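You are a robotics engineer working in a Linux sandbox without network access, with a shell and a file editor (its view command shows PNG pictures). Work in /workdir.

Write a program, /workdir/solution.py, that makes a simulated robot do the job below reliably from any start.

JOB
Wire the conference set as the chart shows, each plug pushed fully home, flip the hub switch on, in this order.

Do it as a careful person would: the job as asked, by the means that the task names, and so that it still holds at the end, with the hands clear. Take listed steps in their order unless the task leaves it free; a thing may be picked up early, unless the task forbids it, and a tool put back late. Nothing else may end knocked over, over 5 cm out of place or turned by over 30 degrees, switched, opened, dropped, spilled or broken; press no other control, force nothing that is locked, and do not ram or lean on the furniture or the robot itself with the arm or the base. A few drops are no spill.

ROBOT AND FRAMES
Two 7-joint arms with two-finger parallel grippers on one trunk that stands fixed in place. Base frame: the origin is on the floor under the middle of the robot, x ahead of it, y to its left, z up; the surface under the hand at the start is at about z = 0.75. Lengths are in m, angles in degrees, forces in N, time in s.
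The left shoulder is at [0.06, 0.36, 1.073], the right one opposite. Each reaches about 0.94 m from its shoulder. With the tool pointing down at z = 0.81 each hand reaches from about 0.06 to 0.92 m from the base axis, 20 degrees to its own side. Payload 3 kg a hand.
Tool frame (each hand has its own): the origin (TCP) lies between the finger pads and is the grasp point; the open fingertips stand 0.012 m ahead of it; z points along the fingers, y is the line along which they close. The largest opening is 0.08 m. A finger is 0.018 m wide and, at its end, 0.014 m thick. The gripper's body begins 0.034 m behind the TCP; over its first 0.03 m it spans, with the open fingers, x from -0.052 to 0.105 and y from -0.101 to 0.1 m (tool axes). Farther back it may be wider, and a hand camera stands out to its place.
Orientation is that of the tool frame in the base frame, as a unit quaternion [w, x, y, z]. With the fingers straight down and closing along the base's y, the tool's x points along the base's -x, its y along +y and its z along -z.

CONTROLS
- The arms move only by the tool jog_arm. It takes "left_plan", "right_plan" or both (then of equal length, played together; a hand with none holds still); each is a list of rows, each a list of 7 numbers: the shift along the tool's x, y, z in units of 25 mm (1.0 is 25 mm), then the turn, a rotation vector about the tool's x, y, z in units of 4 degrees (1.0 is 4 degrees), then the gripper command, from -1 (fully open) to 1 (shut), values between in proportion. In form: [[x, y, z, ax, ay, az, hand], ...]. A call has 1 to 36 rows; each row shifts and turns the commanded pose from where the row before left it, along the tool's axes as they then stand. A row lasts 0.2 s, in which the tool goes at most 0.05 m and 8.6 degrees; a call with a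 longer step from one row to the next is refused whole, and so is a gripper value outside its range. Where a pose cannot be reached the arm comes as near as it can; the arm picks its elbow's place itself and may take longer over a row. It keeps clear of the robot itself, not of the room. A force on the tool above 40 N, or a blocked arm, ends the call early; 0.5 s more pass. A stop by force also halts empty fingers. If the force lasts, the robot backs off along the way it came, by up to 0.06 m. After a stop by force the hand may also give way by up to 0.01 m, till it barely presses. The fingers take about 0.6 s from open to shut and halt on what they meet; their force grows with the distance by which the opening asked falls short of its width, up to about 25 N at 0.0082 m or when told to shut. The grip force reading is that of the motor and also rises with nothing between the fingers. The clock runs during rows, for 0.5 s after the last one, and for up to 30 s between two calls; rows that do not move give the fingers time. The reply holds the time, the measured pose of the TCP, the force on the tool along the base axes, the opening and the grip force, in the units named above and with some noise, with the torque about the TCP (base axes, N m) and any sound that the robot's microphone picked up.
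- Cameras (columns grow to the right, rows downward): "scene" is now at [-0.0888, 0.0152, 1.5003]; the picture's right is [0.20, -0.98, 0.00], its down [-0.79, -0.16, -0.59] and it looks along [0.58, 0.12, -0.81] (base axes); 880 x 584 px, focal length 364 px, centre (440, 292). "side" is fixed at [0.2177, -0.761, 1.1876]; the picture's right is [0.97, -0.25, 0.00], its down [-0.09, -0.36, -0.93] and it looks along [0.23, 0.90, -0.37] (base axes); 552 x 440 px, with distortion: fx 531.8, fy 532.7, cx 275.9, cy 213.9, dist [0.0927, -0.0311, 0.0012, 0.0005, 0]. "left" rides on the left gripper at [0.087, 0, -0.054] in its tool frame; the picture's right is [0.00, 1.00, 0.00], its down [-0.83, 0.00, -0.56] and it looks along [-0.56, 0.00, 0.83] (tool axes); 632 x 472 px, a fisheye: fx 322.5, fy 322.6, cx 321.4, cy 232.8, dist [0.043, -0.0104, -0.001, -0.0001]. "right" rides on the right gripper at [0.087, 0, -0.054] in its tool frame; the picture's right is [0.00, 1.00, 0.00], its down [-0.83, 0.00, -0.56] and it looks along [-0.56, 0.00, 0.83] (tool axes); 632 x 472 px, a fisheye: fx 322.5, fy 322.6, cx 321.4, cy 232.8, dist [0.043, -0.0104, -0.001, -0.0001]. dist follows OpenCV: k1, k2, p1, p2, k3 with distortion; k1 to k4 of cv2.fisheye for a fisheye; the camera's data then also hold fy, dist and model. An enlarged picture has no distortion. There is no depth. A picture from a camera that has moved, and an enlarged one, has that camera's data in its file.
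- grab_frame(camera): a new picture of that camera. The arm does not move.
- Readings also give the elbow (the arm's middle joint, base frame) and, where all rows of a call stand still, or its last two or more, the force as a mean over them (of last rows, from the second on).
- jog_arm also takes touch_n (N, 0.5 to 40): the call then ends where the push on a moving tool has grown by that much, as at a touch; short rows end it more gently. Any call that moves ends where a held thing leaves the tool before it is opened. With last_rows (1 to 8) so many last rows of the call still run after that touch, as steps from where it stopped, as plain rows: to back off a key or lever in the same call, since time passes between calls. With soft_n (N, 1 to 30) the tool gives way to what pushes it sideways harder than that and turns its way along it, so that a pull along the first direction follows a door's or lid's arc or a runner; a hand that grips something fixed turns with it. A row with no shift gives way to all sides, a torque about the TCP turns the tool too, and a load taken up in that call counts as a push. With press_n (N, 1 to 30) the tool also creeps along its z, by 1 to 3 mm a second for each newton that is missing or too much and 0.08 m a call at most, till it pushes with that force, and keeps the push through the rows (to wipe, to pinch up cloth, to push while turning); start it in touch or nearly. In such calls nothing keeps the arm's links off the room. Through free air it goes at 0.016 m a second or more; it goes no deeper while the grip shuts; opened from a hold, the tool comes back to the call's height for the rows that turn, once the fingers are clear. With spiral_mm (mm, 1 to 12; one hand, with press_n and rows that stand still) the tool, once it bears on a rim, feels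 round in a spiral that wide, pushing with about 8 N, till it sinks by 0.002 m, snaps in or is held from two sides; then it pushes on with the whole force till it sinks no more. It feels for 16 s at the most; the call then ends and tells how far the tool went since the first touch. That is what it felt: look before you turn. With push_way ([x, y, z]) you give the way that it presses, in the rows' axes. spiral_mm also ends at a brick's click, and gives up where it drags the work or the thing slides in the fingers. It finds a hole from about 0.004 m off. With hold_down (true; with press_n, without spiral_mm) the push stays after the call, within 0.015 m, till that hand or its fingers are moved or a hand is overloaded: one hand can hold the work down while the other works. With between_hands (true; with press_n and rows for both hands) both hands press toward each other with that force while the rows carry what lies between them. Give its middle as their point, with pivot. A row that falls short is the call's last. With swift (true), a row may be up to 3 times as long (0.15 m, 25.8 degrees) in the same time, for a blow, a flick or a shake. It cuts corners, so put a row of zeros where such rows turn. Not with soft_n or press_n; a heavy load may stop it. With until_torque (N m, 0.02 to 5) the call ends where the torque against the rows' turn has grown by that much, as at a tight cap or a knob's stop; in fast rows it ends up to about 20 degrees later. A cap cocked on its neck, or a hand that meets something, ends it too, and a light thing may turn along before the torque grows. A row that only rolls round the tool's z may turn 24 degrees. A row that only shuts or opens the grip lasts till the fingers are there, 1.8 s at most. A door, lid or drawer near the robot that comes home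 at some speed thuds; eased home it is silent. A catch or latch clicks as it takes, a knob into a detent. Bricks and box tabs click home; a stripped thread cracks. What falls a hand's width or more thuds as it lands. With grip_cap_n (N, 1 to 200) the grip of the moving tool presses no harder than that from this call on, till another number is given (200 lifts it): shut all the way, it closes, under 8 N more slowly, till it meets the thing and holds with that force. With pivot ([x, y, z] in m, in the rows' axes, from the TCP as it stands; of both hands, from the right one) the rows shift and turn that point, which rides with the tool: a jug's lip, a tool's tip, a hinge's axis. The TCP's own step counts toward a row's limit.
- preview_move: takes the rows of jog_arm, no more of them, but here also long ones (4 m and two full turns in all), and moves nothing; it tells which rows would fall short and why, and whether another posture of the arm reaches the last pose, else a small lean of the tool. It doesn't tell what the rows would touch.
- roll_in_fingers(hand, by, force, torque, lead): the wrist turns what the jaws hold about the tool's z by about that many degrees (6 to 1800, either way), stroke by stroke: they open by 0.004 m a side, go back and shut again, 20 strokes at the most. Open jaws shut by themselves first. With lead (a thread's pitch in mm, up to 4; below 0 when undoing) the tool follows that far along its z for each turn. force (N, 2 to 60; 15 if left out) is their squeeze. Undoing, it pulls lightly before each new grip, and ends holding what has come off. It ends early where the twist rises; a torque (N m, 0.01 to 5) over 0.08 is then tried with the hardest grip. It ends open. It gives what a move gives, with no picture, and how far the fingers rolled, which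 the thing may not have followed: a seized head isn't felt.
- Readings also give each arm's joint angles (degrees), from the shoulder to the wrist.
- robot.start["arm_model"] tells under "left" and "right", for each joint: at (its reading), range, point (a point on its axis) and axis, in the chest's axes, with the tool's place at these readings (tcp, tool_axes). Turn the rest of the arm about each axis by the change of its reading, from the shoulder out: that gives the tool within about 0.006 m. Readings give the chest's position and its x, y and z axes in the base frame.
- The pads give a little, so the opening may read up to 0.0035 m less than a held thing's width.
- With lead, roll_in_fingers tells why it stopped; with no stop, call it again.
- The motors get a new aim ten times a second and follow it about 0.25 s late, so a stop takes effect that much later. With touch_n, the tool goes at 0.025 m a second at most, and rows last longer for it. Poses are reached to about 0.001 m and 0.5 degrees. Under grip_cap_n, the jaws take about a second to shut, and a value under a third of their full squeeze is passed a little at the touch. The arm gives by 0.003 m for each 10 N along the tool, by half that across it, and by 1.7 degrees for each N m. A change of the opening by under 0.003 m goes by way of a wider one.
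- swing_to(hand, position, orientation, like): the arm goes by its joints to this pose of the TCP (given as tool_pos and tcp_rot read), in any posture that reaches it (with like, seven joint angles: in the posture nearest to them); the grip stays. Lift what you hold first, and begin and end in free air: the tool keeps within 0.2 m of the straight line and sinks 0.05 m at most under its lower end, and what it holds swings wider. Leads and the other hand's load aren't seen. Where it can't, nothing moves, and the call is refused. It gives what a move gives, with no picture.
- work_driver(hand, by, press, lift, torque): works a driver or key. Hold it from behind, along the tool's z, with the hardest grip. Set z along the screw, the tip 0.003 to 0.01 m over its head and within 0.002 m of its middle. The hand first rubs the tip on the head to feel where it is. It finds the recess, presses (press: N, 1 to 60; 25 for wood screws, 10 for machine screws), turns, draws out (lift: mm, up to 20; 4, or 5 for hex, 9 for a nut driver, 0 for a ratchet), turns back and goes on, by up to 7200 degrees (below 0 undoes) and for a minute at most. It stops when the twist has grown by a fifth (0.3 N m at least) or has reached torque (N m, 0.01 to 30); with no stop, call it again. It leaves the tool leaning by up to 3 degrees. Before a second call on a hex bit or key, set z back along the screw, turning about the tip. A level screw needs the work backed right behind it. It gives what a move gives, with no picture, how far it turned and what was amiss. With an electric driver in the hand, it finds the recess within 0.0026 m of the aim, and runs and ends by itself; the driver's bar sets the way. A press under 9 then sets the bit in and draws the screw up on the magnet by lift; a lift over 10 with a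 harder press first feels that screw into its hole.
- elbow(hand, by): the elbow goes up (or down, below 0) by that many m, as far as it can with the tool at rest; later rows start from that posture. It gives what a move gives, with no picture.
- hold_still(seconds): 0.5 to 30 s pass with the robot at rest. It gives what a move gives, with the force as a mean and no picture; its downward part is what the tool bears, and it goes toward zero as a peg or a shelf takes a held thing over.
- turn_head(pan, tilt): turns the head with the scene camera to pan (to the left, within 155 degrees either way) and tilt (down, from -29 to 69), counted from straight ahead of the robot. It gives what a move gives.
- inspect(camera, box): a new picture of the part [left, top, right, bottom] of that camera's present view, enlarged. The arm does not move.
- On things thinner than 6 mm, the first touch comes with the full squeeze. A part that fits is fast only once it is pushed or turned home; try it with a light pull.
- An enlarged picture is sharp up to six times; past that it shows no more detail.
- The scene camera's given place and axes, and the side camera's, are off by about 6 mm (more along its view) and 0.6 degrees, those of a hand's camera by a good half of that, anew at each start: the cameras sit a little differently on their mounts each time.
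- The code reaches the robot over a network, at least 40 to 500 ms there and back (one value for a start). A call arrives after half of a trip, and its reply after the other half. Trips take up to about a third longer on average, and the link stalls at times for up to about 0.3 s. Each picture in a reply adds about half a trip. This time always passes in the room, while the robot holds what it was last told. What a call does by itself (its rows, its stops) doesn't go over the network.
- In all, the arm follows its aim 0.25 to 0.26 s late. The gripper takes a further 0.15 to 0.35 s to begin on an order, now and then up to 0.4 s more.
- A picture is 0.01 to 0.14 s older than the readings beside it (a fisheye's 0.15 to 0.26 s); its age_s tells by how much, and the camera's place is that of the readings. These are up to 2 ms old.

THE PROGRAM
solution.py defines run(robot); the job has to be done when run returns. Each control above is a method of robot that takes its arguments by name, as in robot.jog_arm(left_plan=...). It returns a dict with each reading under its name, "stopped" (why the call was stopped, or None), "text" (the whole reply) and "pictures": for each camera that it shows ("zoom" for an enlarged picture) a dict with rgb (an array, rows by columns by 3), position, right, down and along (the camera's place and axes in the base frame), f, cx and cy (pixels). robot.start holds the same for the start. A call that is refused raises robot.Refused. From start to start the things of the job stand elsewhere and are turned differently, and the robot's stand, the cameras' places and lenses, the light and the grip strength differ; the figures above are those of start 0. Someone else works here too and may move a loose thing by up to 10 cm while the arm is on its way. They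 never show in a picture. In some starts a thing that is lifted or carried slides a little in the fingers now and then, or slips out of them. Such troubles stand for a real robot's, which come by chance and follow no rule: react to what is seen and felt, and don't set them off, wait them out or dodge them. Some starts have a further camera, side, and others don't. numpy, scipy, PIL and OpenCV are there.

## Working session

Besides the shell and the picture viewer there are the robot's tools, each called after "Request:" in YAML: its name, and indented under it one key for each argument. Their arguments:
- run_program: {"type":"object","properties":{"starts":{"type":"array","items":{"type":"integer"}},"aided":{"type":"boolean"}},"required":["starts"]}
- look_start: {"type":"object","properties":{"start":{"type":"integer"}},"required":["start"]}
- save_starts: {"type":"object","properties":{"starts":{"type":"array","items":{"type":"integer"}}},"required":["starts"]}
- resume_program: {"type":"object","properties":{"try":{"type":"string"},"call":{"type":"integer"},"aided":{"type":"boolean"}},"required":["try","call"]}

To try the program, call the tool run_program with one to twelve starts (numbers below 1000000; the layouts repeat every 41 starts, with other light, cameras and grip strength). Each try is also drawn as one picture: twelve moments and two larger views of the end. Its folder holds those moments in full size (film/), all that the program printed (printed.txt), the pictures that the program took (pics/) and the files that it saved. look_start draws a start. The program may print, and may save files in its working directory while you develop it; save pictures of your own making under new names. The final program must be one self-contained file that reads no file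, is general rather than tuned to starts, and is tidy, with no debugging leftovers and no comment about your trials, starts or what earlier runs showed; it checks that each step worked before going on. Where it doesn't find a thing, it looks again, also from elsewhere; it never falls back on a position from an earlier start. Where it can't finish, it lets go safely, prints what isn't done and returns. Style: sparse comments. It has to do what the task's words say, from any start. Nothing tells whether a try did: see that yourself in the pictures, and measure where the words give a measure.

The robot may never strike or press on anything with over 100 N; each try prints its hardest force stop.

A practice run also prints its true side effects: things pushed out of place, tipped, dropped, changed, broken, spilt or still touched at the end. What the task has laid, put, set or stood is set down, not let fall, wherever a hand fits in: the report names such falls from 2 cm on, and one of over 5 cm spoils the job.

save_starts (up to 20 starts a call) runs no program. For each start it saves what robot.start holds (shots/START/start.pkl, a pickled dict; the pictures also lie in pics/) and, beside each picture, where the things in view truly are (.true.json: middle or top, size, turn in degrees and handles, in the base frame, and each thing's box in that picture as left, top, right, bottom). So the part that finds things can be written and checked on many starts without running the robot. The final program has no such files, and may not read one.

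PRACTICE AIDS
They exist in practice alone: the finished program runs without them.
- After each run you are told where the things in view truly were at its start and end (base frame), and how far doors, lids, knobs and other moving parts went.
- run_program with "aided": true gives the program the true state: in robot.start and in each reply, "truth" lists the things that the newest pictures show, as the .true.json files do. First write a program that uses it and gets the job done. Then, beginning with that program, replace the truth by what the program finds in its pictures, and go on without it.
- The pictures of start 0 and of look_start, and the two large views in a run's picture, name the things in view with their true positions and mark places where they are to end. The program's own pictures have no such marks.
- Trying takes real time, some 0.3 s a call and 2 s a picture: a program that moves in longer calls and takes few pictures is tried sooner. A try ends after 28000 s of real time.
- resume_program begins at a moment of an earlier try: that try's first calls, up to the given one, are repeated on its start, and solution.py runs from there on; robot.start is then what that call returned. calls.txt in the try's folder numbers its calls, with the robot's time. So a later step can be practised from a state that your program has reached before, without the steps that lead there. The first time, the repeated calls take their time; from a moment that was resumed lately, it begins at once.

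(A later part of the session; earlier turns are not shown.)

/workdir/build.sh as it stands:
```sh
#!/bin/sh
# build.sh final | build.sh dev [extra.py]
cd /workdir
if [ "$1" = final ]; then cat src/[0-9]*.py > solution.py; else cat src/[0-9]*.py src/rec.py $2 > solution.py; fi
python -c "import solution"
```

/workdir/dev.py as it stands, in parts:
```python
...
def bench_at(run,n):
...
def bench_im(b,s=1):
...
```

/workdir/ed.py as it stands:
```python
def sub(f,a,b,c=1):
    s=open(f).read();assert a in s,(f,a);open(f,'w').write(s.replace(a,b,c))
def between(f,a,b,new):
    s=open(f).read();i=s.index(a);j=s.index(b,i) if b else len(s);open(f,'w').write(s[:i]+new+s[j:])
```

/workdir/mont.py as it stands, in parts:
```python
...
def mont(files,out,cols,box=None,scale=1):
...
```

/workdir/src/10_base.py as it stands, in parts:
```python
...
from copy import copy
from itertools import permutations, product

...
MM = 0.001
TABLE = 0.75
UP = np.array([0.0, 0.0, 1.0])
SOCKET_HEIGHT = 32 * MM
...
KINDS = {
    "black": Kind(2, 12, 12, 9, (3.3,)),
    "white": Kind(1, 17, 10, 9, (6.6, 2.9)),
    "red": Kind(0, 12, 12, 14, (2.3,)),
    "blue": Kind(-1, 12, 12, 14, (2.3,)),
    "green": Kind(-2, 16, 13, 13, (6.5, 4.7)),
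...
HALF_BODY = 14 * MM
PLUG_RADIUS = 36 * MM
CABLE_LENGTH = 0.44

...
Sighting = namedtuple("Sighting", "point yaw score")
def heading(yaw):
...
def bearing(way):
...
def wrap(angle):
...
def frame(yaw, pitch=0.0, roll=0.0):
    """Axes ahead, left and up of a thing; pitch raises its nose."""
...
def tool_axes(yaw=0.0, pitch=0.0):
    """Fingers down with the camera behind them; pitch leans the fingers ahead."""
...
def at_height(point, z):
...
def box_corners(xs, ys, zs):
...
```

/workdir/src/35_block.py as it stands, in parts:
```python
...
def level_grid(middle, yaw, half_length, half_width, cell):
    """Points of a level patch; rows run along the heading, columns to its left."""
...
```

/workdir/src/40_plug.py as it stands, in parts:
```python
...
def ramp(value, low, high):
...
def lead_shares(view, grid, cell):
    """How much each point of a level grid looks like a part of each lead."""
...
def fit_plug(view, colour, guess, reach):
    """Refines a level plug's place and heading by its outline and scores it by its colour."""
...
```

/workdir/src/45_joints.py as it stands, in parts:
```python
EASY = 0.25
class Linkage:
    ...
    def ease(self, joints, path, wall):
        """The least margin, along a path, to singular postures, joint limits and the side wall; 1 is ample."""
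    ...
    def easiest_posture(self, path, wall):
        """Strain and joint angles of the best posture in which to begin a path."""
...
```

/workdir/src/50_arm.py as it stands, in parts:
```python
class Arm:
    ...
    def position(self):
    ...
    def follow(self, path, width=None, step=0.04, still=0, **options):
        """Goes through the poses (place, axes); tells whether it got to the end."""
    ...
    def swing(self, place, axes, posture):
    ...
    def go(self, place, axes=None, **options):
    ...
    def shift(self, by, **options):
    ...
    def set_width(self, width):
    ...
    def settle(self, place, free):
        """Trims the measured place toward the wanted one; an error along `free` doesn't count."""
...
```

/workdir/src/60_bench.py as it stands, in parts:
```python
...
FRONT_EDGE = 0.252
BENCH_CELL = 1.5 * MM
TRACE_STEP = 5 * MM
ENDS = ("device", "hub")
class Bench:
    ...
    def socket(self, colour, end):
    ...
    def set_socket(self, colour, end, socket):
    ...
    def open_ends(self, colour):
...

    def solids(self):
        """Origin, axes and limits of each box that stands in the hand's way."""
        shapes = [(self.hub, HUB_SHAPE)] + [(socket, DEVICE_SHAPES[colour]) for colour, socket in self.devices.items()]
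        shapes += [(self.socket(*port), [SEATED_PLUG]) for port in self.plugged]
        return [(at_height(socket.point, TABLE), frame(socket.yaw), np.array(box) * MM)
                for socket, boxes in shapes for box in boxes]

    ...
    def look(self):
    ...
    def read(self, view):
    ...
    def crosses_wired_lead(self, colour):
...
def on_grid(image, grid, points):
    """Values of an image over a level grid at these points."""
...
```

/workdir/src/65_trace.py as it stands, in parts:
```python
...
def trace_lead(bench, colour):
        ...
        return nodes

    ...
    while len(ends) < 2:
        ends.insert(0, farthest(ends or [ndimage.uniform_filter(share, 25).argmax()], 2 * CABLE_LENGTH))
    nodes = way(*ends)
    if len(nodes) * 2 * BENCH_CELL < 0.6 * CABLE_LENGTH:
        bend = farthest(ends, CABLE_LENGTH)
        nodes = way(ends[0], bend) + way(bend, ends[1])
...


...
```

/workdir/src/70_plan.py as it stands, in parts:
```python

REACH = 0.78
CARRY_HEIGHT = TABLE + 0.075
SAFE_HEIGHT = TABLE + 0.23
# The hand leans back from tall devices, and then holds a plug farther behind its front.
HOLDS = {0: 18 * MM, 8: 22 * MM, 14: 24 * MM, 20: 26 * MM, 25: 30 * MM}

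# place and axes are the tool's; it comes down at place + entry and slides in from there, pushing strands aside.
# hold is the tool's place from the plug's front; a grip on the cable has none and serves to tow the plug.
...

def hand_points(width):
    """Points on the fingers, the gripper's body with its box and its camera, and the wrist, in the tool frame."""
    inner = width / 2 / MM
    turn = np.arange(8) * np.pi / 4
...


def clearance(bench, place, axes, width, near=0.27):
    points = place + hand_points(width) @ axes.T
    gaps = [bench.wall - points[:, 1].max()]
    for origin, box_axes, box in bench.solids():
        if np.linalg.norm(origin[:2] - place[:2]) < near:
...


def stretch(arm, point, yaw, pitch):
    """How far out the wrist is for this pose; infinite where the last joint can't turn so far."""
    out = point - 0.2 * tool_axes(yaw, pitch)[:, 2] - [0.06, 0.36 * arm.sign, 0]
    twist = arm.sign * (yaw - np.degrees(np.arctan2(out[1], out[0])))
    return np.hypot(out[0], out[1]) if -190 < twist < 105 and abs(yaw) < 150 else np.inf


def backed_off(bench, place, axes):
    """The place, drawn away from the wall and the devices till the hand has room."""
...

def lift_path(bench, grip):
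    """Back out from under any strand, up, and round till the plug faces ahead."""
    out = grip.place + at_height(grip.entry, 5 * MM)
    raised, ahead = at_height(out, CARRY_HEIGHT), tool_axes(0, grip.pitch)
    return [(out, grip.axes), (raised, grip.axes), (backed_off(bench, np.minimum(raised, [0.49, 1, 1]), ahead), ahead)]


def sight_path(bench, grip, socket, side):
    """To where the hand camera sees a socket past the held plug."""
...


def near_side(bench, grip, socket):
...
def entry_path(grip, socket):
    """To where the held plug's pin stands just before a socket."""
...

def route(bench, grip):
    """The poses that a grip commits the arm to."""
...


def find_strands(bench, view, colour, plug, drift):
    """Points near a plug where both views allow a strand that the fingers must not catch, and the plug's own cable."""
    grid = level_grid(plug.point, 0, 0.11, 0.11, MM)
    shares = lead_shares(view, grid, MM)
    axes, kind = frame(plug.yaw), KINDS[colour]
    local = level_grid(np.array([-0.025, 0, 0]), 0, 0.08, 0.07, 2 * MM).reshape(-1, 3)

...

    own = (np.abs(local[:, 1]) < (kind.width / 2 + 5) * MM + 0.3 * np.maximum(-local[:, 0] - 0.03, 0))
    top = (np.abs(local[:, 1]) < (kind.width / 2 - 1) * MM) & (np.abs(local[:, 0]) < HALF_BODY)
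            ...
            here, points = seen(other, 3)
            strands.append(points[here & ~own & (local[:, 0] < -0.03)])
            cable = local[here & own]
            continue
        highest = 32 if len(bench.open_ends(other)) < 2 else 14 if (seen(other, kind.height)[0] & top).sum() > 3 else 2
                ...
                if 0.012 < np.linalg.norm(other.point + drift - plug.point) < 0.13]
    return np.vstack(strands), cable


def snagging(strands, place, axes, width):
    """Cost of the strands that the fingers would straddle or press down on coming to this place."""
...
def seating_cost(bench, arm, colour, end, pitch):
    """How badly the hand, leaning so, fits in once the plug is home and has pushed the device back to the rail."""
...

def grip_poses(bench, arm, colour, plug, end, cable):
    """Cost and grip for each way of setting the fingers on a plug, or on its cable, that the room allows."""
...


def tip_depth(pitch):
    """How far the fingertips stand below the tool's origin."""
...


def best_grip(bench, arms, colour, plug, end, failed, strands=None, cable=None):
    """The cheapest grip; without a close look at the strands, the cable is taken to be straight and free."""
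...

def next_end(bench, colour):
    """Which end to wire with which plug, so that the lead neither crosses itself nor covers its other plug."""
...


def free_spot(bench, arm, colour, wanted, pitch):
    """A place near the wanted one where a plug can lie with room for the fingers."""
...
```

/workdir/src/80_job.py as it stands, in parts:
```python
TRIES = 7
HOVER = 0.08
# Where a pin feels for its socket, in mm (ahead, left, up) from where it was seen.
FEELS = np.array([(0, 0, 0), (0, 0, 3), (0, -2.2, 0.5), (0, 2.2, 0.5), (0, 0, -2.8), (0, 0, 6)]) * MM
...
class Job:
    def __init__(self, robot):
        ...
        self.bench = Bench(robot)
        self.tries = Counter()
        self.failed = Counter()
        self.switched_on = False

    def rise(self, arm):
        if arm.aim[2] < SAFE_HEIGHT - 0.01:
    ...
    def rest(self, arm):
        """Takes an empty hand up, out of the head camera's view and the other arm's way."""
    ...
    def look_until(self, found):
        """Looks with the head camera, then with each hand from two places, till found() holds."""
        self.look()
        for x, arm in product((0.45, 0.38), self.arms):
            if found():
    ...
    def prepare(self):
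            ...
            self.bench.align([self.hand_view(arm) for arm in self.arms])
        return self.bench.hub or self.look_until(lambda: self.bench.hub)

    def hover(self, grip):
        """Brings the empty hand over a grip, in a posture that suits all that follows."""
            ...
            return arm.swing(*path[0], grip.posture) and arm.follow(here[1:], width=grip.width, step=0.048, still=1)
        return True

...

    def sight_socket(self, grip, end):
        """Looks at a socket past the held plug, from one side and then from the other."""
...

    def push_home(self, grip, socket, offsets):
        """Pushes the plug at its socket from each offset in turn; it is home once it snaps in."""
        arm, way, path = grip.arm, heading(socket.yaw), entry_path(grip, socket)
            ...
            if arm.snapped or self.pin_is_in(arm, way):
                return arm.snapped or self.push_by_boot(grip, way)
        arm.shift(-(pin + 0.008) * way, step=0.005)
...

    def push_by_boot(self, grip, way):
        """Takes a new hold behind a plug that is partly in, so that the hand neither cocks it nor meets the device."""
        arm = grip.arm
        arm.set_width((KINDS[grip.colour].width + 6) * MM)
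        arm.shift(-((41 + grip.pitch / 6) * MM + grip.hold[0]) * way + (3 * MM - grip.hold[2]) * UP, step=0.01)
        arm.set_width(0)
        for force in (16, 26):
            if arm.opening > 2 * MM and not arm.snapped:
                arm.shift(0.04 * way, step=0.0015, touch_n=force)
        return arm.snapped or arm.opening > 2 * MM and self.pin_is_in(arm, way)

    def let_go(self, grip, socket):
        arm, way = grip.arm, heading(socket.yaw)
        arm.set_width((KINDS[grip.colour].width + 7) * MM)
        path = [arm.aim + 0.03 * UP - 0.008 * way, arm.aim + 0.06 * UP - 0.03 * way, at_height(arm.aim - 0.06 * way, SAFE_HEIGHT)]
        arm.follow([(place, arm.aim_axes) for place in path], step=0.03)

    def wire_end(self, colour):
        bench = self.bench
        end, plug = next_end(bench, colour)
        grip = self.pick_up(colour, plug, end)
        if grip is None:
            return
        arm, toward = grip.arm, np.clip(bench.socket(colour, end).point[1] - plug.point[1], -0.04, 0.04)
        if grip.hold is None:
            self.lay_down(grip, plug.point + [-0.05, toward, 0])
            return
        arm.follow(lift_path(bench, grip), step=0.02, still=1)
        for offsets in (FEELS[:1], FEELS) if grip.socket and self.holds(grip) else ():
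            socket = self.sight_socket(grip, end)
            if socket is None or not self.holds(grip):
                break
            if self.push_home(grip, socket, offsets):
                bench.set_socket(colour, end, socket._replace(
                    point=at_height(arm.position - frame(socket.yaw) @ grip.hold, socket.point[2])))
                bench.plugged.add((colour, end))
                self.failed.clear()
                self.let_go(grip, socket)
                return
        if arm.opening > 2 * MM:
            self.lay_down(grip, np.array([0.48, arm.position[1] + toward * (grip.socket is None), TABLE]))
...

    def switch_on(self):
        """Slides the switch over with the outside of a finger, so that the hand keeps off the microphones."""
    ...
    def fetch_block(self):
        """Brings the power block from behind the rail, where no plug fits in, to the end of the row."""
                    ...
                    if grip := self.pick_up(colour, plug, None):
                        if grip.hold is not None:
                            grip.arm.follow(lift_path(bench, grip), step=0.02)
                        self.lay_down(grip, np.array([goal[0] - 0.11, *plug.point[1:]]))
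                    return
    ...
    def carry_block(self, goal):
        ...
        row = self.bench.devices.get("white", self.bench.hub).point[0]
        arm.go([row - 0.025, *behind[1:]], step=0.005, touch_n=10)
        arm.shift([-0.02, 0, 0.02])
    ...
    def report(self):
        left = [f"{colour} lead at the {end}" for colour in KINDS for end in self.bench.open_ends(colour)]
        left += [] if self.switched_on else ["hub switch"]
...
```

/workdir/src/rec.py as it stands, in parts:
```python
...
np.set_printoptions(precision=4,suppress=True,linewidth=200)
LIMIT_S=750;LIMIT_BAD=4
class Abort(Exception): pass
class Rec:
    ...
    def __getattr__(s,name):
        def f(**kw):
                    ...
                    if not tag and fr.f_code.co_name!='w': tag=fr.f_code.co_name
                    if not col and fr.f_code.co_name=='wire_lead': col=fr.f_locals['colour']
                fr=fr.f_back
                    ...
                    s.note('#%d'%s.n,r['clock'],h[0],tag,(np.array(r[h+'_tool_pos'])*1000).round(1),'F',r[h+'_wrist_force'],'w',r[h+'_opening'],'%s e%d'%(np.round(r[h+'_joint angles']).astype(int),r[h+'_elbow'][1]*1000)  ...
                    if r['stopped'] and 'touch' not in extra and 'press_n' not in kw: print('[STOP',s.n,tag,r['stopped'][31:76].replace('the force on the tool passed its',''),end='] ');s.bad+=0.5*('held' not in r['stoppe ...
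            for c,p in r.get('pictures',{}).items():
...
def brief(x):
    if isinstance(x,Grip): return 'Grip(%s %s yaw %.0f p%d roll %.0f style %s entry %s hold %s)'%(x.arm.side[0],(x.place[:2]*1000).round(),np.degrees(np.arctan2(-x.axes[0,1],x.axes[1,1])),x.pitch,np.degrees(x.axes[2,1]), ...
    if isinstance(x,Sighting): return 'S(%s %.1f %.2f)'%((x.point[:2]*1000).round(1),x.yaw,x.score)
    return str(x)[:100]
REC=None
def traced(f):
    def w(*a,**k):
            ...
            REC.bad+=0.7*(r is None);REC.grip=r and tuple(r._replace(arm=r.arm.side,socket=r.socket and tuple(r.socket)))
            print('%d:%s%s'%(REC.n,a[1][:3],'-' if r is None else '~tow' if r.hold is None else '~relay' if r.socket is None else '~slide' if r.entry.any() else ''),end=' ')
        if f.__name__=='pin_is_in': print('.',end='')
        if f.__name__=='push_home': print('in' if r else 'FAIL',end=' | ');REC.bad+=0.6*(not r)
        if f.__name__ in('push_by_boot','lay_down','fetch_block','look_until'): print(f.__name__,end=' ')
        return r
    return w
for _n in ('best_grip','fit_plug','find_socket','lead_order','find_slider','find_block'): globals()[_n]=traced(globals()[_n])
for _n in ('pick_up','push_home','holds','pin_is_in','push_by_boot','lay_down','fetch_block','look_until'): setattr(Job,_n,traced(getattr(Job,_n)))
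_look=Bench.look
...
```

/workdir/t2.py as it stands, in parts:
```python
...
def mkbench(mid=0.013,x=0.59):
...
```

```bash
cd /workdir && python - <<'E'
import sys;sys.path.insert(0,'/workdir')
from ed import *
f='src/70_plan.py'
between(f,'# place and axes are the tool','\n\ndef hand_points','''# place and axes are the tool's, hold is its place from the plug's front; without a socket the plug is only moved.
Grip = namedtuple("Grip", "arm colour socket place axes pitch width hold style posture", defaults=[None])
# Paths that draw a lead out by its cable till it hangs free, and that lay it down again.
Tow = namedtuple("Tow", "arm cable draw lay posture")
''')
sub(f,'twist = arm.sign * (yaw - np.degrees(np.arctan2(out[1], out[0])))','twist = arm.sign * (yaw - bearing(out))')
between(f,'def lift_path','def sight_path','''def lift_path(bench, grip):
    """Up, and round till the plug faces ahead."""
    raised, ahead = at_height(grip.place, CARRY_HEIGHT), tool_axes(0, grip.pitch)
    return [(grip.place + 5 * MM * UP, grip.axes), (raised, grip.axes),
            (backed_off(bench, np.minimum(raised, [0.49, 1, 1]), ahead), ahead)]


''')
sub(f,''' a strand that the fingers must not catch, and the plug's own cable."""''',''' a strand that the fingers must not catch."""''')
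sub(f,'''            cable = local[here & own]
''','')
sub(f,'return np.vstack(strands), cable','return np.vstack(strands)')
sub(f,'''    grid = level_grid(plug.point, 0, 0.11, 0.11, MM)''','''    grid = level_grid(plug.point, 0, 0.09, 0.09, MM)''')
sub(f,'level_grid(np.array([-0.025, 0, 0]), 0, 0.08, 0.07, 2 * MM)','level_grid(np.array([-0.01, 0, 0]), 0, 0.04, 0.04, 2 * MM)')
sub(f,'''            strands.append(points[here & ~own & (local[:, 0] < -0.03)])''','''            strands.append(points[here & ~own])''')
sub(f,'''    own = (np.abs(local[:, 1]) < (kind.width / 2 + 5) * MM + 0.3 * np.maximum(-local[:, 0] - 0.03, 0))''','''    own = np.abs(local[:, 1]) < (kind.width / 2 + 8) * MM''')
between(f,'def grip_poses','def tip_depth','''def grip_poses(bench, arm, colour, plug, end):
    """Cost and grip for each way of setting the fingers on a plug that the room allows."""
    kind = KINDS[colour]
    uses = [(8, None, pitch) for pitch in (0, 8, 20)]
    uses += [(seating_cost(bench, arm, colour, end, pitch), bench.socket(colour, end), pitch) for pitch in HOLDS if end]
    for (cost, goal, pitch), turn, roll in product(uses, (0, -10, 10, -20, 20), (0, -8, 8)):
        yaw, slant, tilt = wrap(plug.yaw + turn), np.radians(abs(turn)), np.sin(np.radians(abs(roll)))
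        width = (kind.width + 7 + 18 * np.sin(slant)) / np.cos(slant) * MM
        upright = frame(yaw, 0, roll)
        axes = upright @ tool_axes(0, pitch)
        height = tip_depth(pitch) + (width / 2 + 0.01) * tilt
        middle = at_height(plug.point + (HALF_BODY - HOLDS[pitch]) * heading(plug.yaw), arm.table + kind.height / 2 * MM)
        place = middle + upright[:, 2] * (arm.table + height - middle[2]) / upright[2, 2]
        out = stretch(arm, place, yaw, pitch)
        if cost < np.inf and out < REACH and (gap := clearance(bench, place, axes, width)) > 0:
            hold = np.array([-HOLDS[pitch], 0, height - (kind.height + kind.width * tilt) / 2 * MM])
            yield (cost + pitch / 15 + abs(turn) / 8 + abs(roll) / 5 + 4 * ramp(gap, 8 * MM, -2 * MM) + out,
                   Grip(arm, colour, goal, place, axes, pitch, width, hold, (goal is None, pitch, turn)))


''')
between(f,'def best_grip','def next_end','''def best_grip(bench, arms, colour, plug, end, tried, strands=np.empty((0, 3))):
    """The cheapest grip that catches no other strand; None if there is none."""
    options = [(cost + snag + 2.5 * tried[grip.style] + 2 * tried[grip.socket is None], grip)
               for arm in arms for cost, grip in grip_poses(bench, arm, colour, plug, end)
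               if (snag := snagging(strands, grip.place, grip.axes, grip.width)) < SNAGGED]
    postures, best, least = {}, None, np.inf
    for cost, grip in sorted(options, key=lambda option: option[0]):
        if cost > least:
            break
        if (grip.arm, grip.style) not in postures:
            postures[grip.arm, grip.style] = grip.arm.linkage.easiest_posture(route(bench, grip), bench.wall)
        strain, posture = postures[grip.arm, grip.style]
        if cost + strain < least:
            best, least = grip._replace(posture=posture), cost + strain
    return best


''')
sub(f,'REACH = 0.78\n','REACH = 0.78\nCRAMPED = 0.335\nSNAGGED = 6\n')
between(f,'def free_spot',None,'''def crowding(bench, colour, points):
    """From 0 where fingers have room around these points to 1 where other leads lie on them."""
    others = sum(mask for other, mask in bench.cables.items() if other != colour)
    return ramp(on_grid(ndimage.distance_transform_edt(others == 0) * BENCH_CELL, bench.grid, points), 0.03, 0)


def free_spot(bench, grip, wanted):
    """A place near the wanted one where a held plug can lie with room for the fingers."""
    spots = box_corners(np.arange(0.39, 0.481, 0.01), wanted[1] + np.arange(-0.08, 0.081, 0.01), [TABLE])
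    costs = 0.3 * crowding(bench, grip.colour, spots[:, None] + np.outer([-0.01, 0, 0.01], heading(0))).mean(1)
    costs += np.linalg.norm((spots - wanted)[:, :2], axis=1)
    costs += [stretch(grip.arm, spot, 0, grip.pitch) > REACH or spot[1] > bench.wall - 0.12 for spot in spots]
    return spots[costs.argmin()]

''')
open('src/72_tow.py','w').write('''
CABLE_OPENING = 14 * MM


def fit_cable(view, colour, guess):
    """Refines the place and heading of a stretch of cable."""
    grid = level_grid(guess.point, 0, 0.045, 0.045, MM)
    share = lead_shares(view, grid, MM)[colour]
    found = []
    for yaw in guess.yaw + np.arange(-24, 25, 3):
        strip = level_grid(guess.point, yaw, 0.012, 0.02, MM)
        scores = ndimage.correlate1d(on_grid(share, grid, strip).mean(0), np.r_[-1, -1, 0, 0, 0, 2, 2, 2, 0, 0, 0, -1, -1] / 6)
        found.append(Sighting(strip[len(strip) // 2, scores.argmax()], yaw, scores.max()))
    return max(found, key=lambda cable: cable.score)


def cable_grips(bench, colour, tried):
    """Cost, place with the cable's heading toward the loose plug, and hanging length of each free stretch of a lead."""
    line, whole = bench.lines[colour], len(bench.open_ends(colour)) == 2
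    others = [points for other, points in bench.lines.items() if other != colour]
    for i in range(12, len(line) - 12, 2):
        near, far, yaw = i * TRACE_STEP, (len(line) - i) * TRACE_STEP, bearing(line[i - 2] - line[i + 2])
        along, aside, _ = np.abs((np.vstack(others + [line[:i - 10], line[i + 10:]]) - line[i]) @ frame(yaw)).T
        gap = np.maximum(along - 9 * MM, aside - CABLE_OPENING / 2 - 14 * MM).min()
        if gap > 0 and on_grid(bench.shares[colour], bench.grid, line[i - 1:i + 2]).min() > 0.2 and (whole or near < 0.2):
            cost = 12 * (abs(near - far) if whole else near) + 4 * ramp(gap, 9 * MM, 0)
            cost += 3 * sum(np.linalg.norm((place - line[i])[:2]) < 0.025 for place in tried)
            hang = max(near, far) + max(LEAD_LENGTH - near - far, 0) / 2 if whole else near
            yield cost, Sighting(line[i], yaw, 1.0), hang


def lay_travel(hang):
    """How far back the hand draws a hanging plug as it lowers it, so that the plug falls over forward."""
    return min(0.8 * (hang - 0.04), 0.17)


def tether(bench, colour, point, hang):
    """The point, drawn toward a lead's seated plug till the cable from there to the hand is slack."""
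    for end in set(ENDS) - set(bench.open_ends(colour)):
        out = point - bench.socket(colour, end).point + [0.04, 0, 0]
        radius = np.sqrt(max((LEAD_LENGTH - 0.06 - hang) ** 2 - out[2] ** 2, 0.1 ** 2))
        point = point - at_height(out, 0) * max(1 - radius / np.hypot(*out[:2]), 0)
    return point


def lay_spots(bench, colour):
    """Costs, places and headings for laying a hanging lead down near its sockets, with room around its plugs."""
    ends = bench.open_ends(colour)
    wanted = np.mean([(bench.socket(colour, end) or bench.hub).point[1] for end in ends])
    spots = box_corners((0.42, 0.44, 0.46, 0.48), bench.middle + np.arange(-0.4, 0.391, 0.01), [TABLE])
    plugs = box_corners((-0.025, -0.01, 0.005), (-0.04, 0.04) if len(ends) == 2 else [0], [0])
    options = []
    for yaw in (0, -15, 15, -30, 30):
        crowd = crowding(bench, colour, spots[:, None] + plugs @ frame(yaw).T)
        costs = 4 * (crowd.mean(1) + crowd.max(1)) + np.abs(spots[:, :2] - [0.46, wanted]) @ [15, 5] + abs(yaw) / 30
        options += [(cost, spot, yaw) for cost, spot in zip(costs, spots)]
    return sorted(options, key=lambda option: option[0])


def tow_paths(bench, arm, colour, cable, hang, yaw, spots):
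    """Cost and paths of a tow for a hand that takes the cable at this heading; None if the arm can't make it."""
    place, line = at_height(cable.point, arm.table + tip_depth(0)), bench.lines[colour]
    if not CRAMPED < stretch(arm, place, yaw, 0) < REACH or clearance(bench, place, tool_axes(yaw), CABLE_OPENING) < 4 * MM:
        return None
    facing, ahead = cable.yaw, 0.04
    if len(bench.open_ends(colour)) == 2:
        facing, ahead = cable.yaw + np.copysign(90, (line.mean(0) - place) @ heading(cable.yaw + 90)), 0.0
    for cost, spot, way in spots:
        turned = wrap(yaw + way - facing)
        above = at_height(spot - ahead * heading(way), arm.table + hang + 0.055)
        last = at_height(above - lay_travel(hang) * heading(way), arm.table + 0.018)
        if (last[0] > FRONT_EDGE + 0.025 and abs(turned - yaw) < 175 and np.allclose(tether(bench, colour, above, hang), above)
                and all(CRAMPED < stretch(arm, point, turned, 0) < REACH for point in (above, last))):
            pulled = place + 0.3 * hang * (UP + heading(bearing(place - line[:int(2 * hang / TRACE_STEP * (1 - 12 * ahead))].mean(0))))
            pulled[0] = np.clip(pulled[0], FRONT_EDGE, 0.48)
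            while stretch(arm, pulled, 0, 0) < CRAMPED:
                pulled[0] += 0.01
            lifted = [np.clip(pulled[0], 0.33, 0.45), np.clip(above[1], pulled[1] - hang / 2, pulled[1] + hang / 2), above[2]]
            draw = [(backed_off(bench, tether(bench, colour, np.array(point), hang), tool_axes(yaw)), tool_axes(yaw))
                    for point in (pulled, lifted)]
            return cost + abs(turned - yaw) / 90, [(place, tool_axes(yaw)), *draw, (above, tool_axes(turned))], [
                (point, tool_axes(turned)) for point in (above - 0.035 * UP, last)]
    return None


def best_tow(bench, arms, colour, tried):
    spots, options = lay_spots(bench, colour), []
    for cost, cable, hang in sorted(cable_grips(bench, colour, tried), key=lambda option: option[0]):
        for arm, turn in product(arms, (0, 180)) if len(options) < 12 else ():
            if paths := tow_paths(bench, arm, colour, cable, hang, wrap(cable.yaw + turn), spots):
                options.append((cost + paths[0], arm, cable, *paths[1:]))
    best, least = None, np.inf
    for cost, arm, cable, draw, lay in sorted(options, key=lambda option: option[0]):
        if cost < least - 0.5:
            strain, posture = arm.linkage.easiest_posture(from_above(draw + lay), bench.wall)
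            if cost + strain < least:
                best, least = Tow(arm, cable, draw, lay, posture), cost + strain
    return best

''')
between(f,'def route','def find_strands','''def from_above(path):
    return [(at_height(path[0][0], SAFE_HEIGHT), path[0][1])] + path


def route(bench, grip):
    """The poses that a grip commits the arm to."""
    path = [(grip.place, grip.axes)] + lift_path(bench, grip)
    if grip.socket:
        path += sight_path(bench, grip, grip.socket, near_side(bench, grip, grip.socket)) + entry_path(grip, grip.socket)
    return from_above(path)


''')
sub('src/10_base.py','CABLE_LENGTH = 0.44','LEAD_LENGTH = 0.51')
sub('src/10_base.py','permutations, product','product')
t='src/65_trace.py';sub(t,'2 * CABLE_LENGTH','1.7 * LEAD_LENGTH');sub(t,'0.6 * CABLE_LENGTH','LEAD_LENGTH / 2');sub(t,'ends, CABLE_LENGTH','ends, 0.85 * LEAD_LENGTH')
E
cat > t3.py <<'E'
exec(open('t2.py').read().split("if __name__")[0])
ims=[]
for r,n,cs in [('015_start44',164,['blue']),('015_start44',104,['white']),('015_start0',50,['white','blue','black']),('015_start0',999,['blue']),('015_start11',12,['green','black','blue']),('015_start11',999,['red','black'])]:
    b=bench_at(r,n);im,px=bench_im(b,0.8)
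    for c in cs:
        t=time.time();w=best_tow(b,arms,c,[])
        print(r,n,c,b.crosses_wired_lead(c),w and (w.arm.side,[(*(p*1000).round().astype(int).tolist(),round(bearing(-a[:,0]))) for p,a in w.draw+w.lay],w.posture.round()),round(time.time()-t,1))
        if w: cv2.polylines(im,[px(np.array([p for p,a in w.draw+w.lay]))],False,(255,255,0),1);cv2.circle(im,tuple(map(int,px(w.cable.point))),4,(255,0,255),1)
    ims.append(im)
mont(ims,'v/a.png',2)
E
python t3.py
```

```text
015_start44 164 blue True ('right', [(273, 149, 762, 109), (252, 143, 844, 109), (330, 7, 1078, 109), (480, -86, 1078, 105), (480, -86, 1042, 105), (316, -130, 768, 105)], array([ 67.,   7.,   1., 124.,  -0.,  49., -41.])) 0.6
015_start44 104 white True ('left', [(462, -25, 762, -71), (456, -8, 780, -71), (450, -6, 865, -71), (420, -6, 865, 0), (420, -6, 830, 0), (404, -6, 768, 0)], array([ 44.,   8.,  -0., 123.,   0.,  49., -27.])) 1.0
015_start0 50 white False ('right', [(268, 76, 762, 18), (252, 118, 858, 18), (330, 249, 1122, 18), (460, 249, 1122, 90), (460, 249, 1088, 90), (290, 249, 768, 90)], array([ 66.,  -4.,  -2., 138.,  -0.,  46.,  47.])) 0.5
015_start0 50 blue False ('right', [(279, 290, 762, 83), (252, 295, 840, 83), (330, 165, 1065, 83), (460, -61, 1065, 90), (460, -61, 1030, 90), (290, -61, 768, 90)], array([ 83.,  21., -12., 107.,   2.,  52.,  -8.])) 0.4
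015_start0 50 black False ('left', [(378, 469, 762, -36), (478, 511, 885, -36), (450, 499, 1215, -36), (460, 499, 1215, 60), (460, 499, 1180, 60), (313, 584, 768, 60)], array([-74., -52.,  58., 160.,  48.,  65., -91.])) 1.6
015_start0 999 blue True ('right', [(280, 297, 762, 76), (252, 306, 843, 76), (330, 171, 1075, 76), (460, 101, 1075, 90), (460, 101, 1040, 90), (290, 101, 768, 90)], array([ 86.,  24., -15., 102.,   6.,  55.,  -5.])) 0.5
015_start11 12 green False ('left', [(265, -348, 762, -10), (252, -405, 855, -10), (330, -250, 1115, -10), (460, -168, 1115, -90), (460, -168, 1080, -90), (290, -168, 768, -90)], array([74., 39., -0., 74.,  0., 66., 63.])) 0.7
015_start11 12 black False ('right', [(260, 323, 762, 59), (252, 331, 849, 59), (330, 272, 1095, 59), (460, 272, 1095, 60), (460, 272, 1060, 60), (313, 357, 768, 60)], array([ 89.,  28., -18.,  97.,   9.,  58.,  12.])) 0.6
015_start11 12 blue False ('right', [(303, 311, 762, 69), (252, 345, 841, 69), (330, 214, 1068, 69), (480, -88, 1068, 90), (480, -88, 1032, 90), (310, -88, 768, 90)], array([72., 34., -2., 83.,  1., 63.,  1.])) 0.5
015_start11 999 red True ('right', [(485, -7, 762, -24), (480, 143, 912, -24), (450, -107, 1305, -24), (460, -188, 1305, 60), (460, -188, 1270, 60), (313, -103, 768, 60)], array([ 31.,   7.,   8., 124.,  -1.,  49.,  64.])) 0.7
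015_start11 999 black True ('right', [(367, -32, 762, 112), (299, -70, 840, 112), (330, 60, 1065, 112), (460, 252, 1065, 105), (460, 252, 1030, 105), (296, 208, 768, 105)], array([ 62., -10., -16., 144.,  -4.,  45., -62.])) 0.6
```

```bash
cd /workdir && python - <<'E'
import sys;sys.path.insert(0,'/workdir')
from ed import *
f='src/72_tow.py'
between(f,'def tow_paths','def best_tow','''def has_room(bench, arm, place, yaw):
    return CRAMPED < stretch(arm, place, yaw, 0) < REACH and clearance(bench, place, tool_axes(yaw), CABLE_OPENING) > 4 * MM


def draw_path(bench, arm, colour, place, axes, hang, above):
    """Back and up, so that the plugs slide out from under other leads, and no farther than the table's edge."""
    line = bench.lines[colour]
    hanging = line if len(bench.open_ends(colour)) == 2 else line[:int(hang / TRACE_STEP)]
    pulled = place + 0.3 * hang * (UP + heading(bearing(place - hanging.mean(0))))
    pulled[0] = np.clip(pulled[0], FRONT_EDGE, 0.48)
    while stretch(arm, pulled, 0, 0) < CRAMPED:
        pulled[0] += 0.01
    lifted = np.array([np.clip(pulled[0], 0.33, 0.45), np.clip(above[1], pulled[1] - hang / 2, pulled[1] + hang / 2), above[2]])
    return [(place, axes)] + [(backed_off(bench, tether(bench, colour, point, hang), axes), axes) for point in (pulled, lifted)]


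def tow_paths(bench, arm, colour, cable, hang, yaw, spots):
    """Cost and paths of a tow for a hand that takes the cable at this heading; None if the arm can't make it."""
    place = at_height(cable.point, arm.table + tip_depth(0))
    facing, ahead = cable.yaw, 0.04
    if len(bench.open_ends(colour)) == 2:
        facing, ahead = cable.yaw + np.copysign(90, (bench.lines[colour].mean(0) - place) @ heading(cable.yaw + 90)), 0
    for cost, spot, way in spots if has_room(bench, arm, place, yaw) else ():
        turned = wrap(yaw + way - facing)
        above = at_height(spot - ahead * heading(way), arm.table + hang + 0.055)
        last = at_height(above - lay_travel(hang) * heading(way), arm.table + 0.018)
        if (last[0] > FRONT_EDGE + 0.025 and abs(turned - yaw) < 175 and np.allclose(tether(bench, colour, above, hang), above)
                and has_room(bench, arm, above, turned) and has_room(bench, arm, last, turned)):
            draw = draw_path(bench, arm, colour, place, tool_axes(yaw), hang, above) + [(above, tool_axes(turned))]
            return cost + abs(turned - yaw) / 90, draw, [(point, tool_axes(turned)) for point in (above - 0.035 * UP, last)]
    return None


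''')
sub(f,'@ [15, 5]','@ [15, 3]')
sub('src/70_plan.py','bench.grid, points), 0.03, 0)','bench.grid, points), 0.04, 0)')
f='src/80_job.py'
between(f,'    def hover(','    def sight_socket','''    def hover(self, arm, path, posture, width):
        """Brings the empty hand over the start of a path, in a posture that suits all of it."""
        here = [(arm.aim, arm.aim_axes), (path[1][0] + HOVER * UP, path[1][1])]
        if arm.aim[2] < SAFE_HEIGHT - 0.01 and arm.linkage.ease(arm.joints, here + path[1:], self.bench.wall) > EASY:
            return True
        self.rise(arm)
        return arm.swing(*path[0], posture) and arm.follow(here[1:], width=width, step=0.048, still=1)

    def set_fingers(self, arm, place, axes, width, feel):
        """Brings the open fingers down to a place, or on to the table; tells how far above the place they ended."""
        above = place + 0.016 * UP
        if not arm.follow([(place + 0.05 * UP, axes), (above, axes)], width, 0.02):
            return np.inf
        arm.settle(above, UP)
        heights = np.r_[4, 3, 2, np.arange(1.2, -5 if feel else 1, -0.8)] * MM + place[2]
        touched = not arm.follow([(at_height(arm.aim, z), axes) for z in heights], step=0.003, touch_n=3)
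        short = arm.position[2] - place[2]
        if touched:
            if feel and not arm.felt_table and abs(short) < 2 * MM:
                arm.table, arm.felt_table = arm.table + short, True
            arm.shift(0.8 * MM * UP)
        return short

    def pick_up(self, colour, plug, end):
        """Takes hold of a plug, if it can for that end's socket, and lifts it; None if the hand stays empty."""
        bench, kind = self.bench, KINDS[colour]
        grip = best_grip(bench, self.arms, colour, plug, end, self.grips_tried)
        if grip is None or not self.hover(grip.arm, route(bench, grip), grip.posture, grip.width):
            return None
        arm = grip.arm
        guess = plug._replace(point=at_height(plug.point, arm.table + kind.height / 2 * MM))
        view = arm.look(guess.point - 0.008 * heading(plug.yaw), 0.065)
        plug = fit_plug(view, colour, guess, 12 * MM)
        if plug.score < 0.42:
            return None
        grip = best_grip(bench, [arm], colour, plug, end, self.grips_tried,
                         find_strands(bench, view, colour, plug, plug.point - guess.point))
        if grip is None:
            self.misses += 1
            return None
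        self.grips_tried.update([grip.style, grip.socket is None])
        feel = not (arm.felt_table or grip.pitch > 10 or abs(grip.axes[2, 1]) > 0.01)
        if (self.hover(arm, route(bench, grip), grip.posture, grip.width)
                and self.set_fingers(arm, grip.place, grip.axes, grip.width, feel) < (7 - grip.pitch / 6) * MM):
            arm.set_width(0)
            if self.holds(grip):
                raised = arm.position[2] - grip.place[2] - (arm.table + kind.height / 2 * MM - guess.point[2])
                grip = grip._replace(place=arm.position, hold=grip.hold + raised * UP)
                arm.follow(lift_path(bench, grip), step=0.02)
                return grip
            arm.set_width(grip.width)
        arm.shift(0.04 * UP, step=0.02)
        return None

    def holds(self, grip):
        return abs(grip.arm.opening / MM + 1.1 - KINDS[grip.colour].width) < 1.4

    def lay_down(self, grip, wanted):
        """Sets a held plug down on a free spot."""
        arm, spot, axes = grip.arm, free_spot(self.bench, grip, wanted), tool_axes(0, grip.pitch)
        arm.follow([(at_height(spot, CARRY_HEIGHT), axes), (at_height(spot, arm.table + 0.035), axes)], step=0.02)
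        arm.go(at_height(arm.aim, arm.table + tip_depth(grip.pitch) + MM), step=0.003, touch_n=3)
        arm.set_width(grip.width)
        arm.shift(0.04 * UP, step=0.02)

    def pull_out(self, colour):
        """Draws a lead out from among the others by its cable and lays it down on top; tells whether that worked."""
        tow = best_tow(self.bench, self.arms, colour, self.cables_tried)
        if tow is None:
            return False
        arm, (place, axes) = tow.arm, tow.draw[0]
        self.cables_tried.append(place)
        for other in self.arms:
            if other is not arm and min(abs(point[1] - other.aim[1]) for point, _ in tow.draw) < 0.25:
                other.shift([0.15, 0, 0.08], step=0.048)
        if not self.hover(arm, from_above(tow.draw + tow.lay), tow.posture, CABLE_OPENING):
            return False
        guess = tow.cable._replace(point=at_height(place, arm.table + 2 * MM))
        cable = fit_cable(arm.look(guess.point, 0.05), colour, guess)
        if cable.score < 0.35:
            return False
        place, axes = at_height(cable.point, place[2]), frame(cable.yaw - guess.yaw) @ axes
        done = False
        if self.set_fingers(arm, place, axes, CABLE_OPENING, True) < 6 * MM:
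            arm.set_width(0)
            if 1.5 * MM < arm.opening < 5 * MM:
                done = arm.follow(tow.draw[1:], step=0.005, touch_n=4) and arm.follow(tow.lay, step=0.012)
                if not done and arm.opening > 1.5 * MM:
                    arm.go([np.clip(arm.aim[0], 0.3, 0.42), arm.aim[1], arm.table + 0.025], step=0.005, touch_n=4)
            arm.set_width(CABLE_OPENING)
        arm.shift(0.04 * UP, step=0.02)
        return done

''')
between(f,'    def push_by_boot','    def switch_on','''    def push_by_boot(self, grip, way):
        """Takes a new hold behind a plug that is partly in, so that the hand neither cocks it nor meets the device."""
        arm = grip.arm
        arm.set_width((KINDS[grip.colour].width + 6) * MM)
        arm.shift(-(boot_hold(grip.pitch) + grip.hold[0]) * way + (3 * MM - grip.hold[2]) * UP, step=0.01)
        arm.set_width(0)
        for force in (16, 26):
            if arm.opening > 2 * MM and not arm.snapped:
                arm.shift(0.04 * way, step=0.0015, touch_n=force)

    def let_go(self, arm, colour, way):
        arm.set_width((KINDS[colour].width + 7) * MM)
        arm.follow([(arm.aim + up * UP - back * way, arm.aim_axes) for up, back in ((0.03, 0.008), (0.06, 0.03))], step=0.03)

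    def wire_end(self, colour):
        """Tries to seat one plug of a lead; tells whether the plug could be picked up."""
        bench = self.bench
        end, plug = next_end(bench, colour)
        grip = self.pick_up(colour, plug, end)
        if grip is None:
            return False
        arm = grip.arm
        for offsets in (FEELS[:1], FEELS) if grip.socket and self.holds(grip) else ():
            socket = self.sight_socket(grip, end)
            if socket is None or not self.holds(grip):
                break
            if self.push_in(grip, socket, offsets):
                way = heading(socket.yaw)
                front = at_height(arm.position - frame(socket.yaw) @ grip.hold, socket.point[2])
                bench.set_socket(colour, end, socket._replace(point=front + max((socket.point - front) @ way, 0) * way))
                bench.plugged.add((colour, end))
                if not arm.snapped:
                    self.push_by_boot(grip, way)
                self.snapped[colour, end] = arm.snapped
                self.grips_tried.clear()
                self.let_go(arm, colour, way)
                arm.go(at_height(arm.aim - 0.03 * way, SAFE_HEIGHT), step=0.048)
                return True
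        if arm.opening > 2 * MM:
            toward = np.clip(bench.socket(colour, end).point[1] - arm.position[1], -0.08, 0.08)
            self.lay_down(grip, np.array([0.46, arm.position[1] + toward, TABLE]))
        return True

    def wire_lead(self, colour):
        """A lead that lies under a wired one, or whose plug can't be picked up twice running, is pulled out first."""
        bench = self.bench
        self.grips_tried, self.cables_tried = Counter(), []
        self.misses = 2 * (len(bench.open_ends(colour)) == 2 and bench.crosses_wired_lead(colour))
        for _ in range(TRIES):
            if not bench.open_ends(colour):
                return
            if colour == "black" and colour not in bench.devices:
                self.fetch_block()
            elif not self.look_until(lambda: colour in bench.devices and len(bench.lines[colour])):
                return
            elif self.misses > 1 or not bench.loose[colour]:
                self.misses = 0 if self.pull_out(colour) or len(self.cables_tried) % 3 == 0 else 2
            elif self.wire_end(colour):
                self.misses = 0
            else:
                self.misses += 1
            self.look()

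    def press_home(self, colour, end):
        """Presses a seated plug again by its boot, in case the work beside it has loosened it."""
        bench = self.bench
        grip = boot_grip(bench, self.arms, colour, end)
        if grip is None:
            return
        arm, way, above = grip.arm, heading(grip.socket.yaw), grip.place + [-0.015, 0, 0.06]
        for other in self.arms:
            if other is not arm:
                self.rest(other)
        if not (self.hover(arm, from_above([(above - HOVER * UP, grip.axes)]), grip.posture, grip.width)
                and arm.follow([(backed_off(bench, (arm.aim + above) / 2, grip.axes), grip.axes), (above, grip.axes)],
                               grip.width, still=1)):
            return
        guess = grip.socket._replace(point=at_height(grip.socket.point - HALF_BODY * way, arm.table + SOCKET_HEIGHT))
        plug = fit_plug(arm.look(guess.point - 0.008 * way, 0.05), colour, guess, 8 * MM)
        if plug.score < 0.3:
            return
        place = grip.place + plug.point - guess.point
        arm.go(place + 0.022 * UP, step=0.02)
        arm.settle(place + 0.022 * UP, UP)
        if arm.go(at_height(arm.aim, place[2]), step=0.005, touch_n=4):
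            arm.set_width(0)
            if 2 * MM < arm.opening < 10 * MM:
                arm.snapped = False
                arm.shift(0.03 * way, step=0.0015, touch_n=13 if self.snapped[colour, end] else 22)
                self.snapped[colour, end] |= arm.snapped
        self.let_go(arm, colour, way)

    def unfinished(self):
        return [port for port in product(KINDS, ENDS) if port not in self.bench.plugged or not self.snapped[port]]

    def work(self):
        if not self.prepare():
            return
        for _ in range(ROUNDS):
            for colour in ORDER:
                self.wire_lead(colour)
            if len(self.bench.plugged) == len(KINDS) * len(ENDS):
                for port in sorted(self.bench.plugged, key=lambda port: -self.bench.socket(*port).point[1]):
                    self.press_home(*port)
                self.look()
            if not self.unfinished():
                self.switch_on()
                return

''')
sub(f,'''    def push_home(self, grip, socket, offsets):
        """Pushes the plug at its socket from each offset in turn; it is home once it snaps in."""''','''    def push_in(self, grip, socket, offsets):
        """Pushes the plug at its socket from each offset in turn; tells whether its pin went in."""''')
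sub(f,'return arm.snapped or self.push_by_boot(grip, way)','return True')
sub(f,'''        self.tries = Counter()
        self.failed = Counter()
''','''        self.grips_tried, self.cables_tried, self.misses = Counter(), [], 0
        self.snapped = {}
''')
sub(f,'TRIES = 7\n','ORDER = ("red", "black", "white", "green", "blue")\nTRIES = 12\nROUNDS = 3\n')
sub(f,'''        """Looks with the head camera, then with each hand from two places, till found() holds."""
        self.look()
''','''        """Looks with each hand's camera from two places, till found() holds."""
''')
sub(f,'return self.bench.hub or self.look_until','return self.look_until')
sub(f,'''                        if grip.hold is not None:
                            grip.arm.follow(lift_path(bench, grip), step=0.02)
''','')
sub(f,'step=0.005, touch_n=10)','step=0.002, touch_n=12)')
sub(f,'''[f"{colour} lead at the {end}" for colour in KINDS for end in self.bench.open_ends(colour)]''','''[f"{colour} lead at the {end}" for colour, end in self.unfinished()]''')
f='src/70_plan.py'
sub(f,'def next_end','''def boot_hold(pitch):
    """How far behind a plug's front the fingers close on its boot."""
    return (42 + pitch / 6) * MM


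def boot_grip(bench, arms, colour, end):
    """The most upright grip behind a seated plug that leaves the hand room to push it."""
    socket, width = bench.socket(colour, end), (KINDS[colour].width + 7) * MM
    arm = arms[int(socket.point[1] < bench.middle + 0.12 - 2 * bench.middle * (end == "hub") * 1.5)]
    for pitch in (0, 8, 14, 20, 25):
        place = at_height(socket.point - boot_hold(pitch) * heading(socket.yaw), arm.table + SOCKET_HEIGHT + 3 * MM)
        axes = tool_axes(socket.yaw, pitch)
        if clearance(bench, place + [8 * MM, 0, 0], axes, width, plugs=False) > 2 * MM or pitch == 25:
            strain, posture = arm.linkage.easiest_posture(from_above([(place, axes)]), bench.wall)
            if strain < np.inf:
                return Grip(arm, colour, socket, place, axes, pitch, width, None, None, posture)
    return None


def next_end''')
sub(f,'''    arm = arms[int(socket.point[1] < bench.middle + 0.12 - 2 * bench.middle * (end == "hub") * 1.5)]''','''    arm = arms[int(socket.point[1] < bench.middle + 0.12)]''')
sub(f,'def clearance(bench, place, axes, width, near=0.27):','def clearance(bench, place, axes, width, near=0.27, plugs=True):')
sub(f,'in bench.solids():','in bench.solids(plugs):')
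f='src/60_bench.py'
sub(f,'def solids(self):','def solids(self, plugs=True):')
sub(f,'for port in self.plugged]\n        return','for port in self.plugged if plugs]\n        return')
f='src/rec.py'
sub(f,"style %s entry %s hold %s)'","style %s hold %s)'")
sub(f,"[round(float(v),3) for v in x.style[:4]],(x.entry*1000).round(),","x.style,")
sub(f,"    if isinstance(x,Sighting)","    if isinstance(x,Tow): return 'Tow(%s %s)'%(x.arm.side[0],[(*(p*1000).round().astype(int).tolist(),round(bearing(-a[:,0]))) for p,a in x.draw+x.lay])\n    if isinstance(x,Sighting)")
sub(f,"'~tow' if r.hold is None else '~relay' if r.socket is None else '~slide' if r.entry.any() else ''","'~relay' if r.socket is None else ''")
sub(f,"=='push_home'","=='push_in'")
sub(f,"        if f.__name__ in('push_by_boot'","        if f.__name__=='pull_out': print('%d:pull-%s%s'%(REC.n,a[1][:3],'' if r else '-FAIL'),end=' ');REC.bad+=0.6*(not r)\n        if f.__name__ in('push_by_boot'")
sub(f,"'lead_order',","'best_tow','fit_cable','boot_grip',")
sub(f,"'push_home','holds',","'push_in','pull_out','press_home',")
sub(f,"'fetch_block','look_until'","'fetch_block'",2)
sub(f,"=='wire_lead'"," in('wire_lead','press_home')")
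sub(f,"                    if r['stopped'] and","                    if tag=='press_home' and 'snap' in r['text']: print('[RESNAP',s.n,col,end='] ')\n                    if r['stopped'] and")
sub(f,"LIMIT_S=750;LIMIT_BAD=4","LIMIT_S=1000;LIMIT_BAD=4")
E
./build.sh dev; cat > t3.py <<'E'
exec(open('t2.py').read().split("if __name__")[0])
for mid in (0.013,0.113):
  b=mkbench(mid,0.594);b.plugged=set(product(KINDS,ENDS))
  for p in sorted(b.plugged):
    g=boot_grip(b,arms,*p);print(p,g and (g.arm.side[0],g.pitch,g.posture.round(),round(stretch(g.arm,g.place,0,g.pitch),2),round(clearance(b,g.place+[-0.015,0,0.06],g.axes,g.width),3),round(min(clearance(b,at_height(g.place+[-0.015,0,0],z),g.axes,g.width) for z in np.arange(0.85,0.99,0.01)),3)))
E
python t3.py
```

```text
('black', 'device') ('l', 0, array([ -5.,  -2.,  -0., 136.,   0.,  46.,  -5.]), np.float64(0.49), np.float64(0.023), np.float64(0.023))
('black', 'hub') ('r', 0, array([47., 25., -5., 97.,  3., 58., 41.]), np.float64(0.67), np.float64(0.046), np.float64(0.048))
('blue', 'device') ('r', 0, array([ 26.,   4.,  -3., 128.,   0.,  48.,  22.]), np.float64(0.53), np.float64(0.03), np.float64(0.03))
('blue', 'hub') ('r', 0, array([ 30.,  14.,   4., 115.,  -1.,  52.,  35.]), np.float64(0.6), np.float64(0.046), np.float64(0.048))
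('green', 'device') ('r', 20, array([ 15.,  -8.,  -8., 150., -11.,  18.,  16.]), np.float64(0.42), np.float64(0.028), np.float64(0.028))
('green', 'hub') ('r', 0, array([ 29.,  10.,   2., 119.,  -1.,  50.,  31.]), np.float64(0.57), np.float64(0.046), np.float64(0.048))
('red', 'device') ('l', 0, array([ 19.,   2.,  -0., 131.,   0.,  47.,  19.]), np.float64(0.52), np.float64(0.033), np.float64(0.033))
('red', 'hub') ('r', 0, array([ 42.,  17.,  -5., 110.,   2.,  53.,  36.]), np.float64(0.62), np.float64(0.046), np.float64(0.048))
('white', 'device') ('l', 14, array([  2.,  -7.,   5., 146.,  -2.,  27.,   9.]), np.float64(0.44), np.float64(0.039), np.float64(0.039))
('white', 'hub') ('r', 0, array([ 45.,  21.,  -5., 104.,   2.,  55.,  38.]), np.float64(0.64), np.float64(0.046), np.float64(0.048))
('black', 'device') ('l', 0, array([-16.,   1.,  -0., 132.,   0.,  47., -16.]), np.float64(0.51), np.float64(0.023), np.float64(0.023))
('black', 'hub') ('r', 0, array([51., 39., -4., 74.,  3., 66., 47.]), np.float64(0.74), np.float64(0.046), np.float64(0.048))
('blue', 'device') ('r', 0, array([ 29.,  11.,   3., 119.,  -1.,  51.,  32.]), np.float64(0.58), np.float64(0.03), np.float64(0.03))
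('blue', 'hub') ('r', 0, array([ 46.,  24.,  -5., 100.,   2.,  57.,  40.]), np.float64(0.66), np.float64(0.046), np.float64(0.048))
('green', 'device') ('r', 20, array([ 30.,  -4., -12., 145., -19.,  21.,  35.]), np.float64(0.45), np.float64(0.028), np.float64(0.028))
('green', 'hub') ('r', 0, array([ 44.,  20.,  -5., 106.,   2.,  55.,  37.]), np.float64(0.63), np.float64(0.046), np.float64(0.048))
('red', 'device') ('l', 0, array([  8.,  -2.,  -0., 135.,   0.,  47.,   8.]), np.float64(0.5), np.float64(0.033), np.float64(0.033))
('red', 'hub') ('r', 0, array([48., 28., -5., 92.,  3., 59., 42.]), np.float64(0.68), np.float64(0.046), np.float64(0.048))
('white', 'device') ('l', 14, array([ -0.,  -7.,  -5., 146.,   1.,  27.,  -6.]), np.float64(0.44), np.float64(0.039), np.float64(0.039))
('white', 'hub') ('r', 0, array([50., 33., -5., 84.,  3., 63., 44.]), np.float64(0.71), np.float64(0.046), np.float64(0.048))
```

```bash
cd /workdir && python - <<'E'
import sys;sys.path.insert(0,'/workdir')
from ed import *
f='src/80_job.py'
between(f,'        arm, way, above = grip.arm','        guess = grip.socket._replace','''        arm, way = grip.arm, heading(grip.socket.yaw)
        self.rest(self.other(arm))
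        behind = grip.place - 0.016 * way
        if not (self.hover(arm, from_above([(behind, grip.axes)]), grip.posture, grip.width)
                and arm.go(behind + HOVER * UP, grip.axes, width=grip.width, still=1)):
            return
''')
sub(f,'''        for other in self.arms:
            if other is not arm and min(abs(point[1] - other.aim[1]) for point, _ in tow.draw) < 0.25:
                other.shift([0.15, 0, 0.08], step=0.048)
''','''        if min(abs(point[1] - self.other(arm).aim[1]) for point, _ in tow.draw) < 0.25:
            self.other(arm).shift([0.15, 0, 0.08], step=0.048)
''')
sub(f,'    def rise(','''    def other(self, arm):
        return self.arms[arm is self.arms[0]]

    def rise(''')
sub(f,'if 2 * MM < arm.opening < 10 * MM:','if arm.opening > 2 * MM:')
E
./build.sh dev
```

```text
(no output)
```

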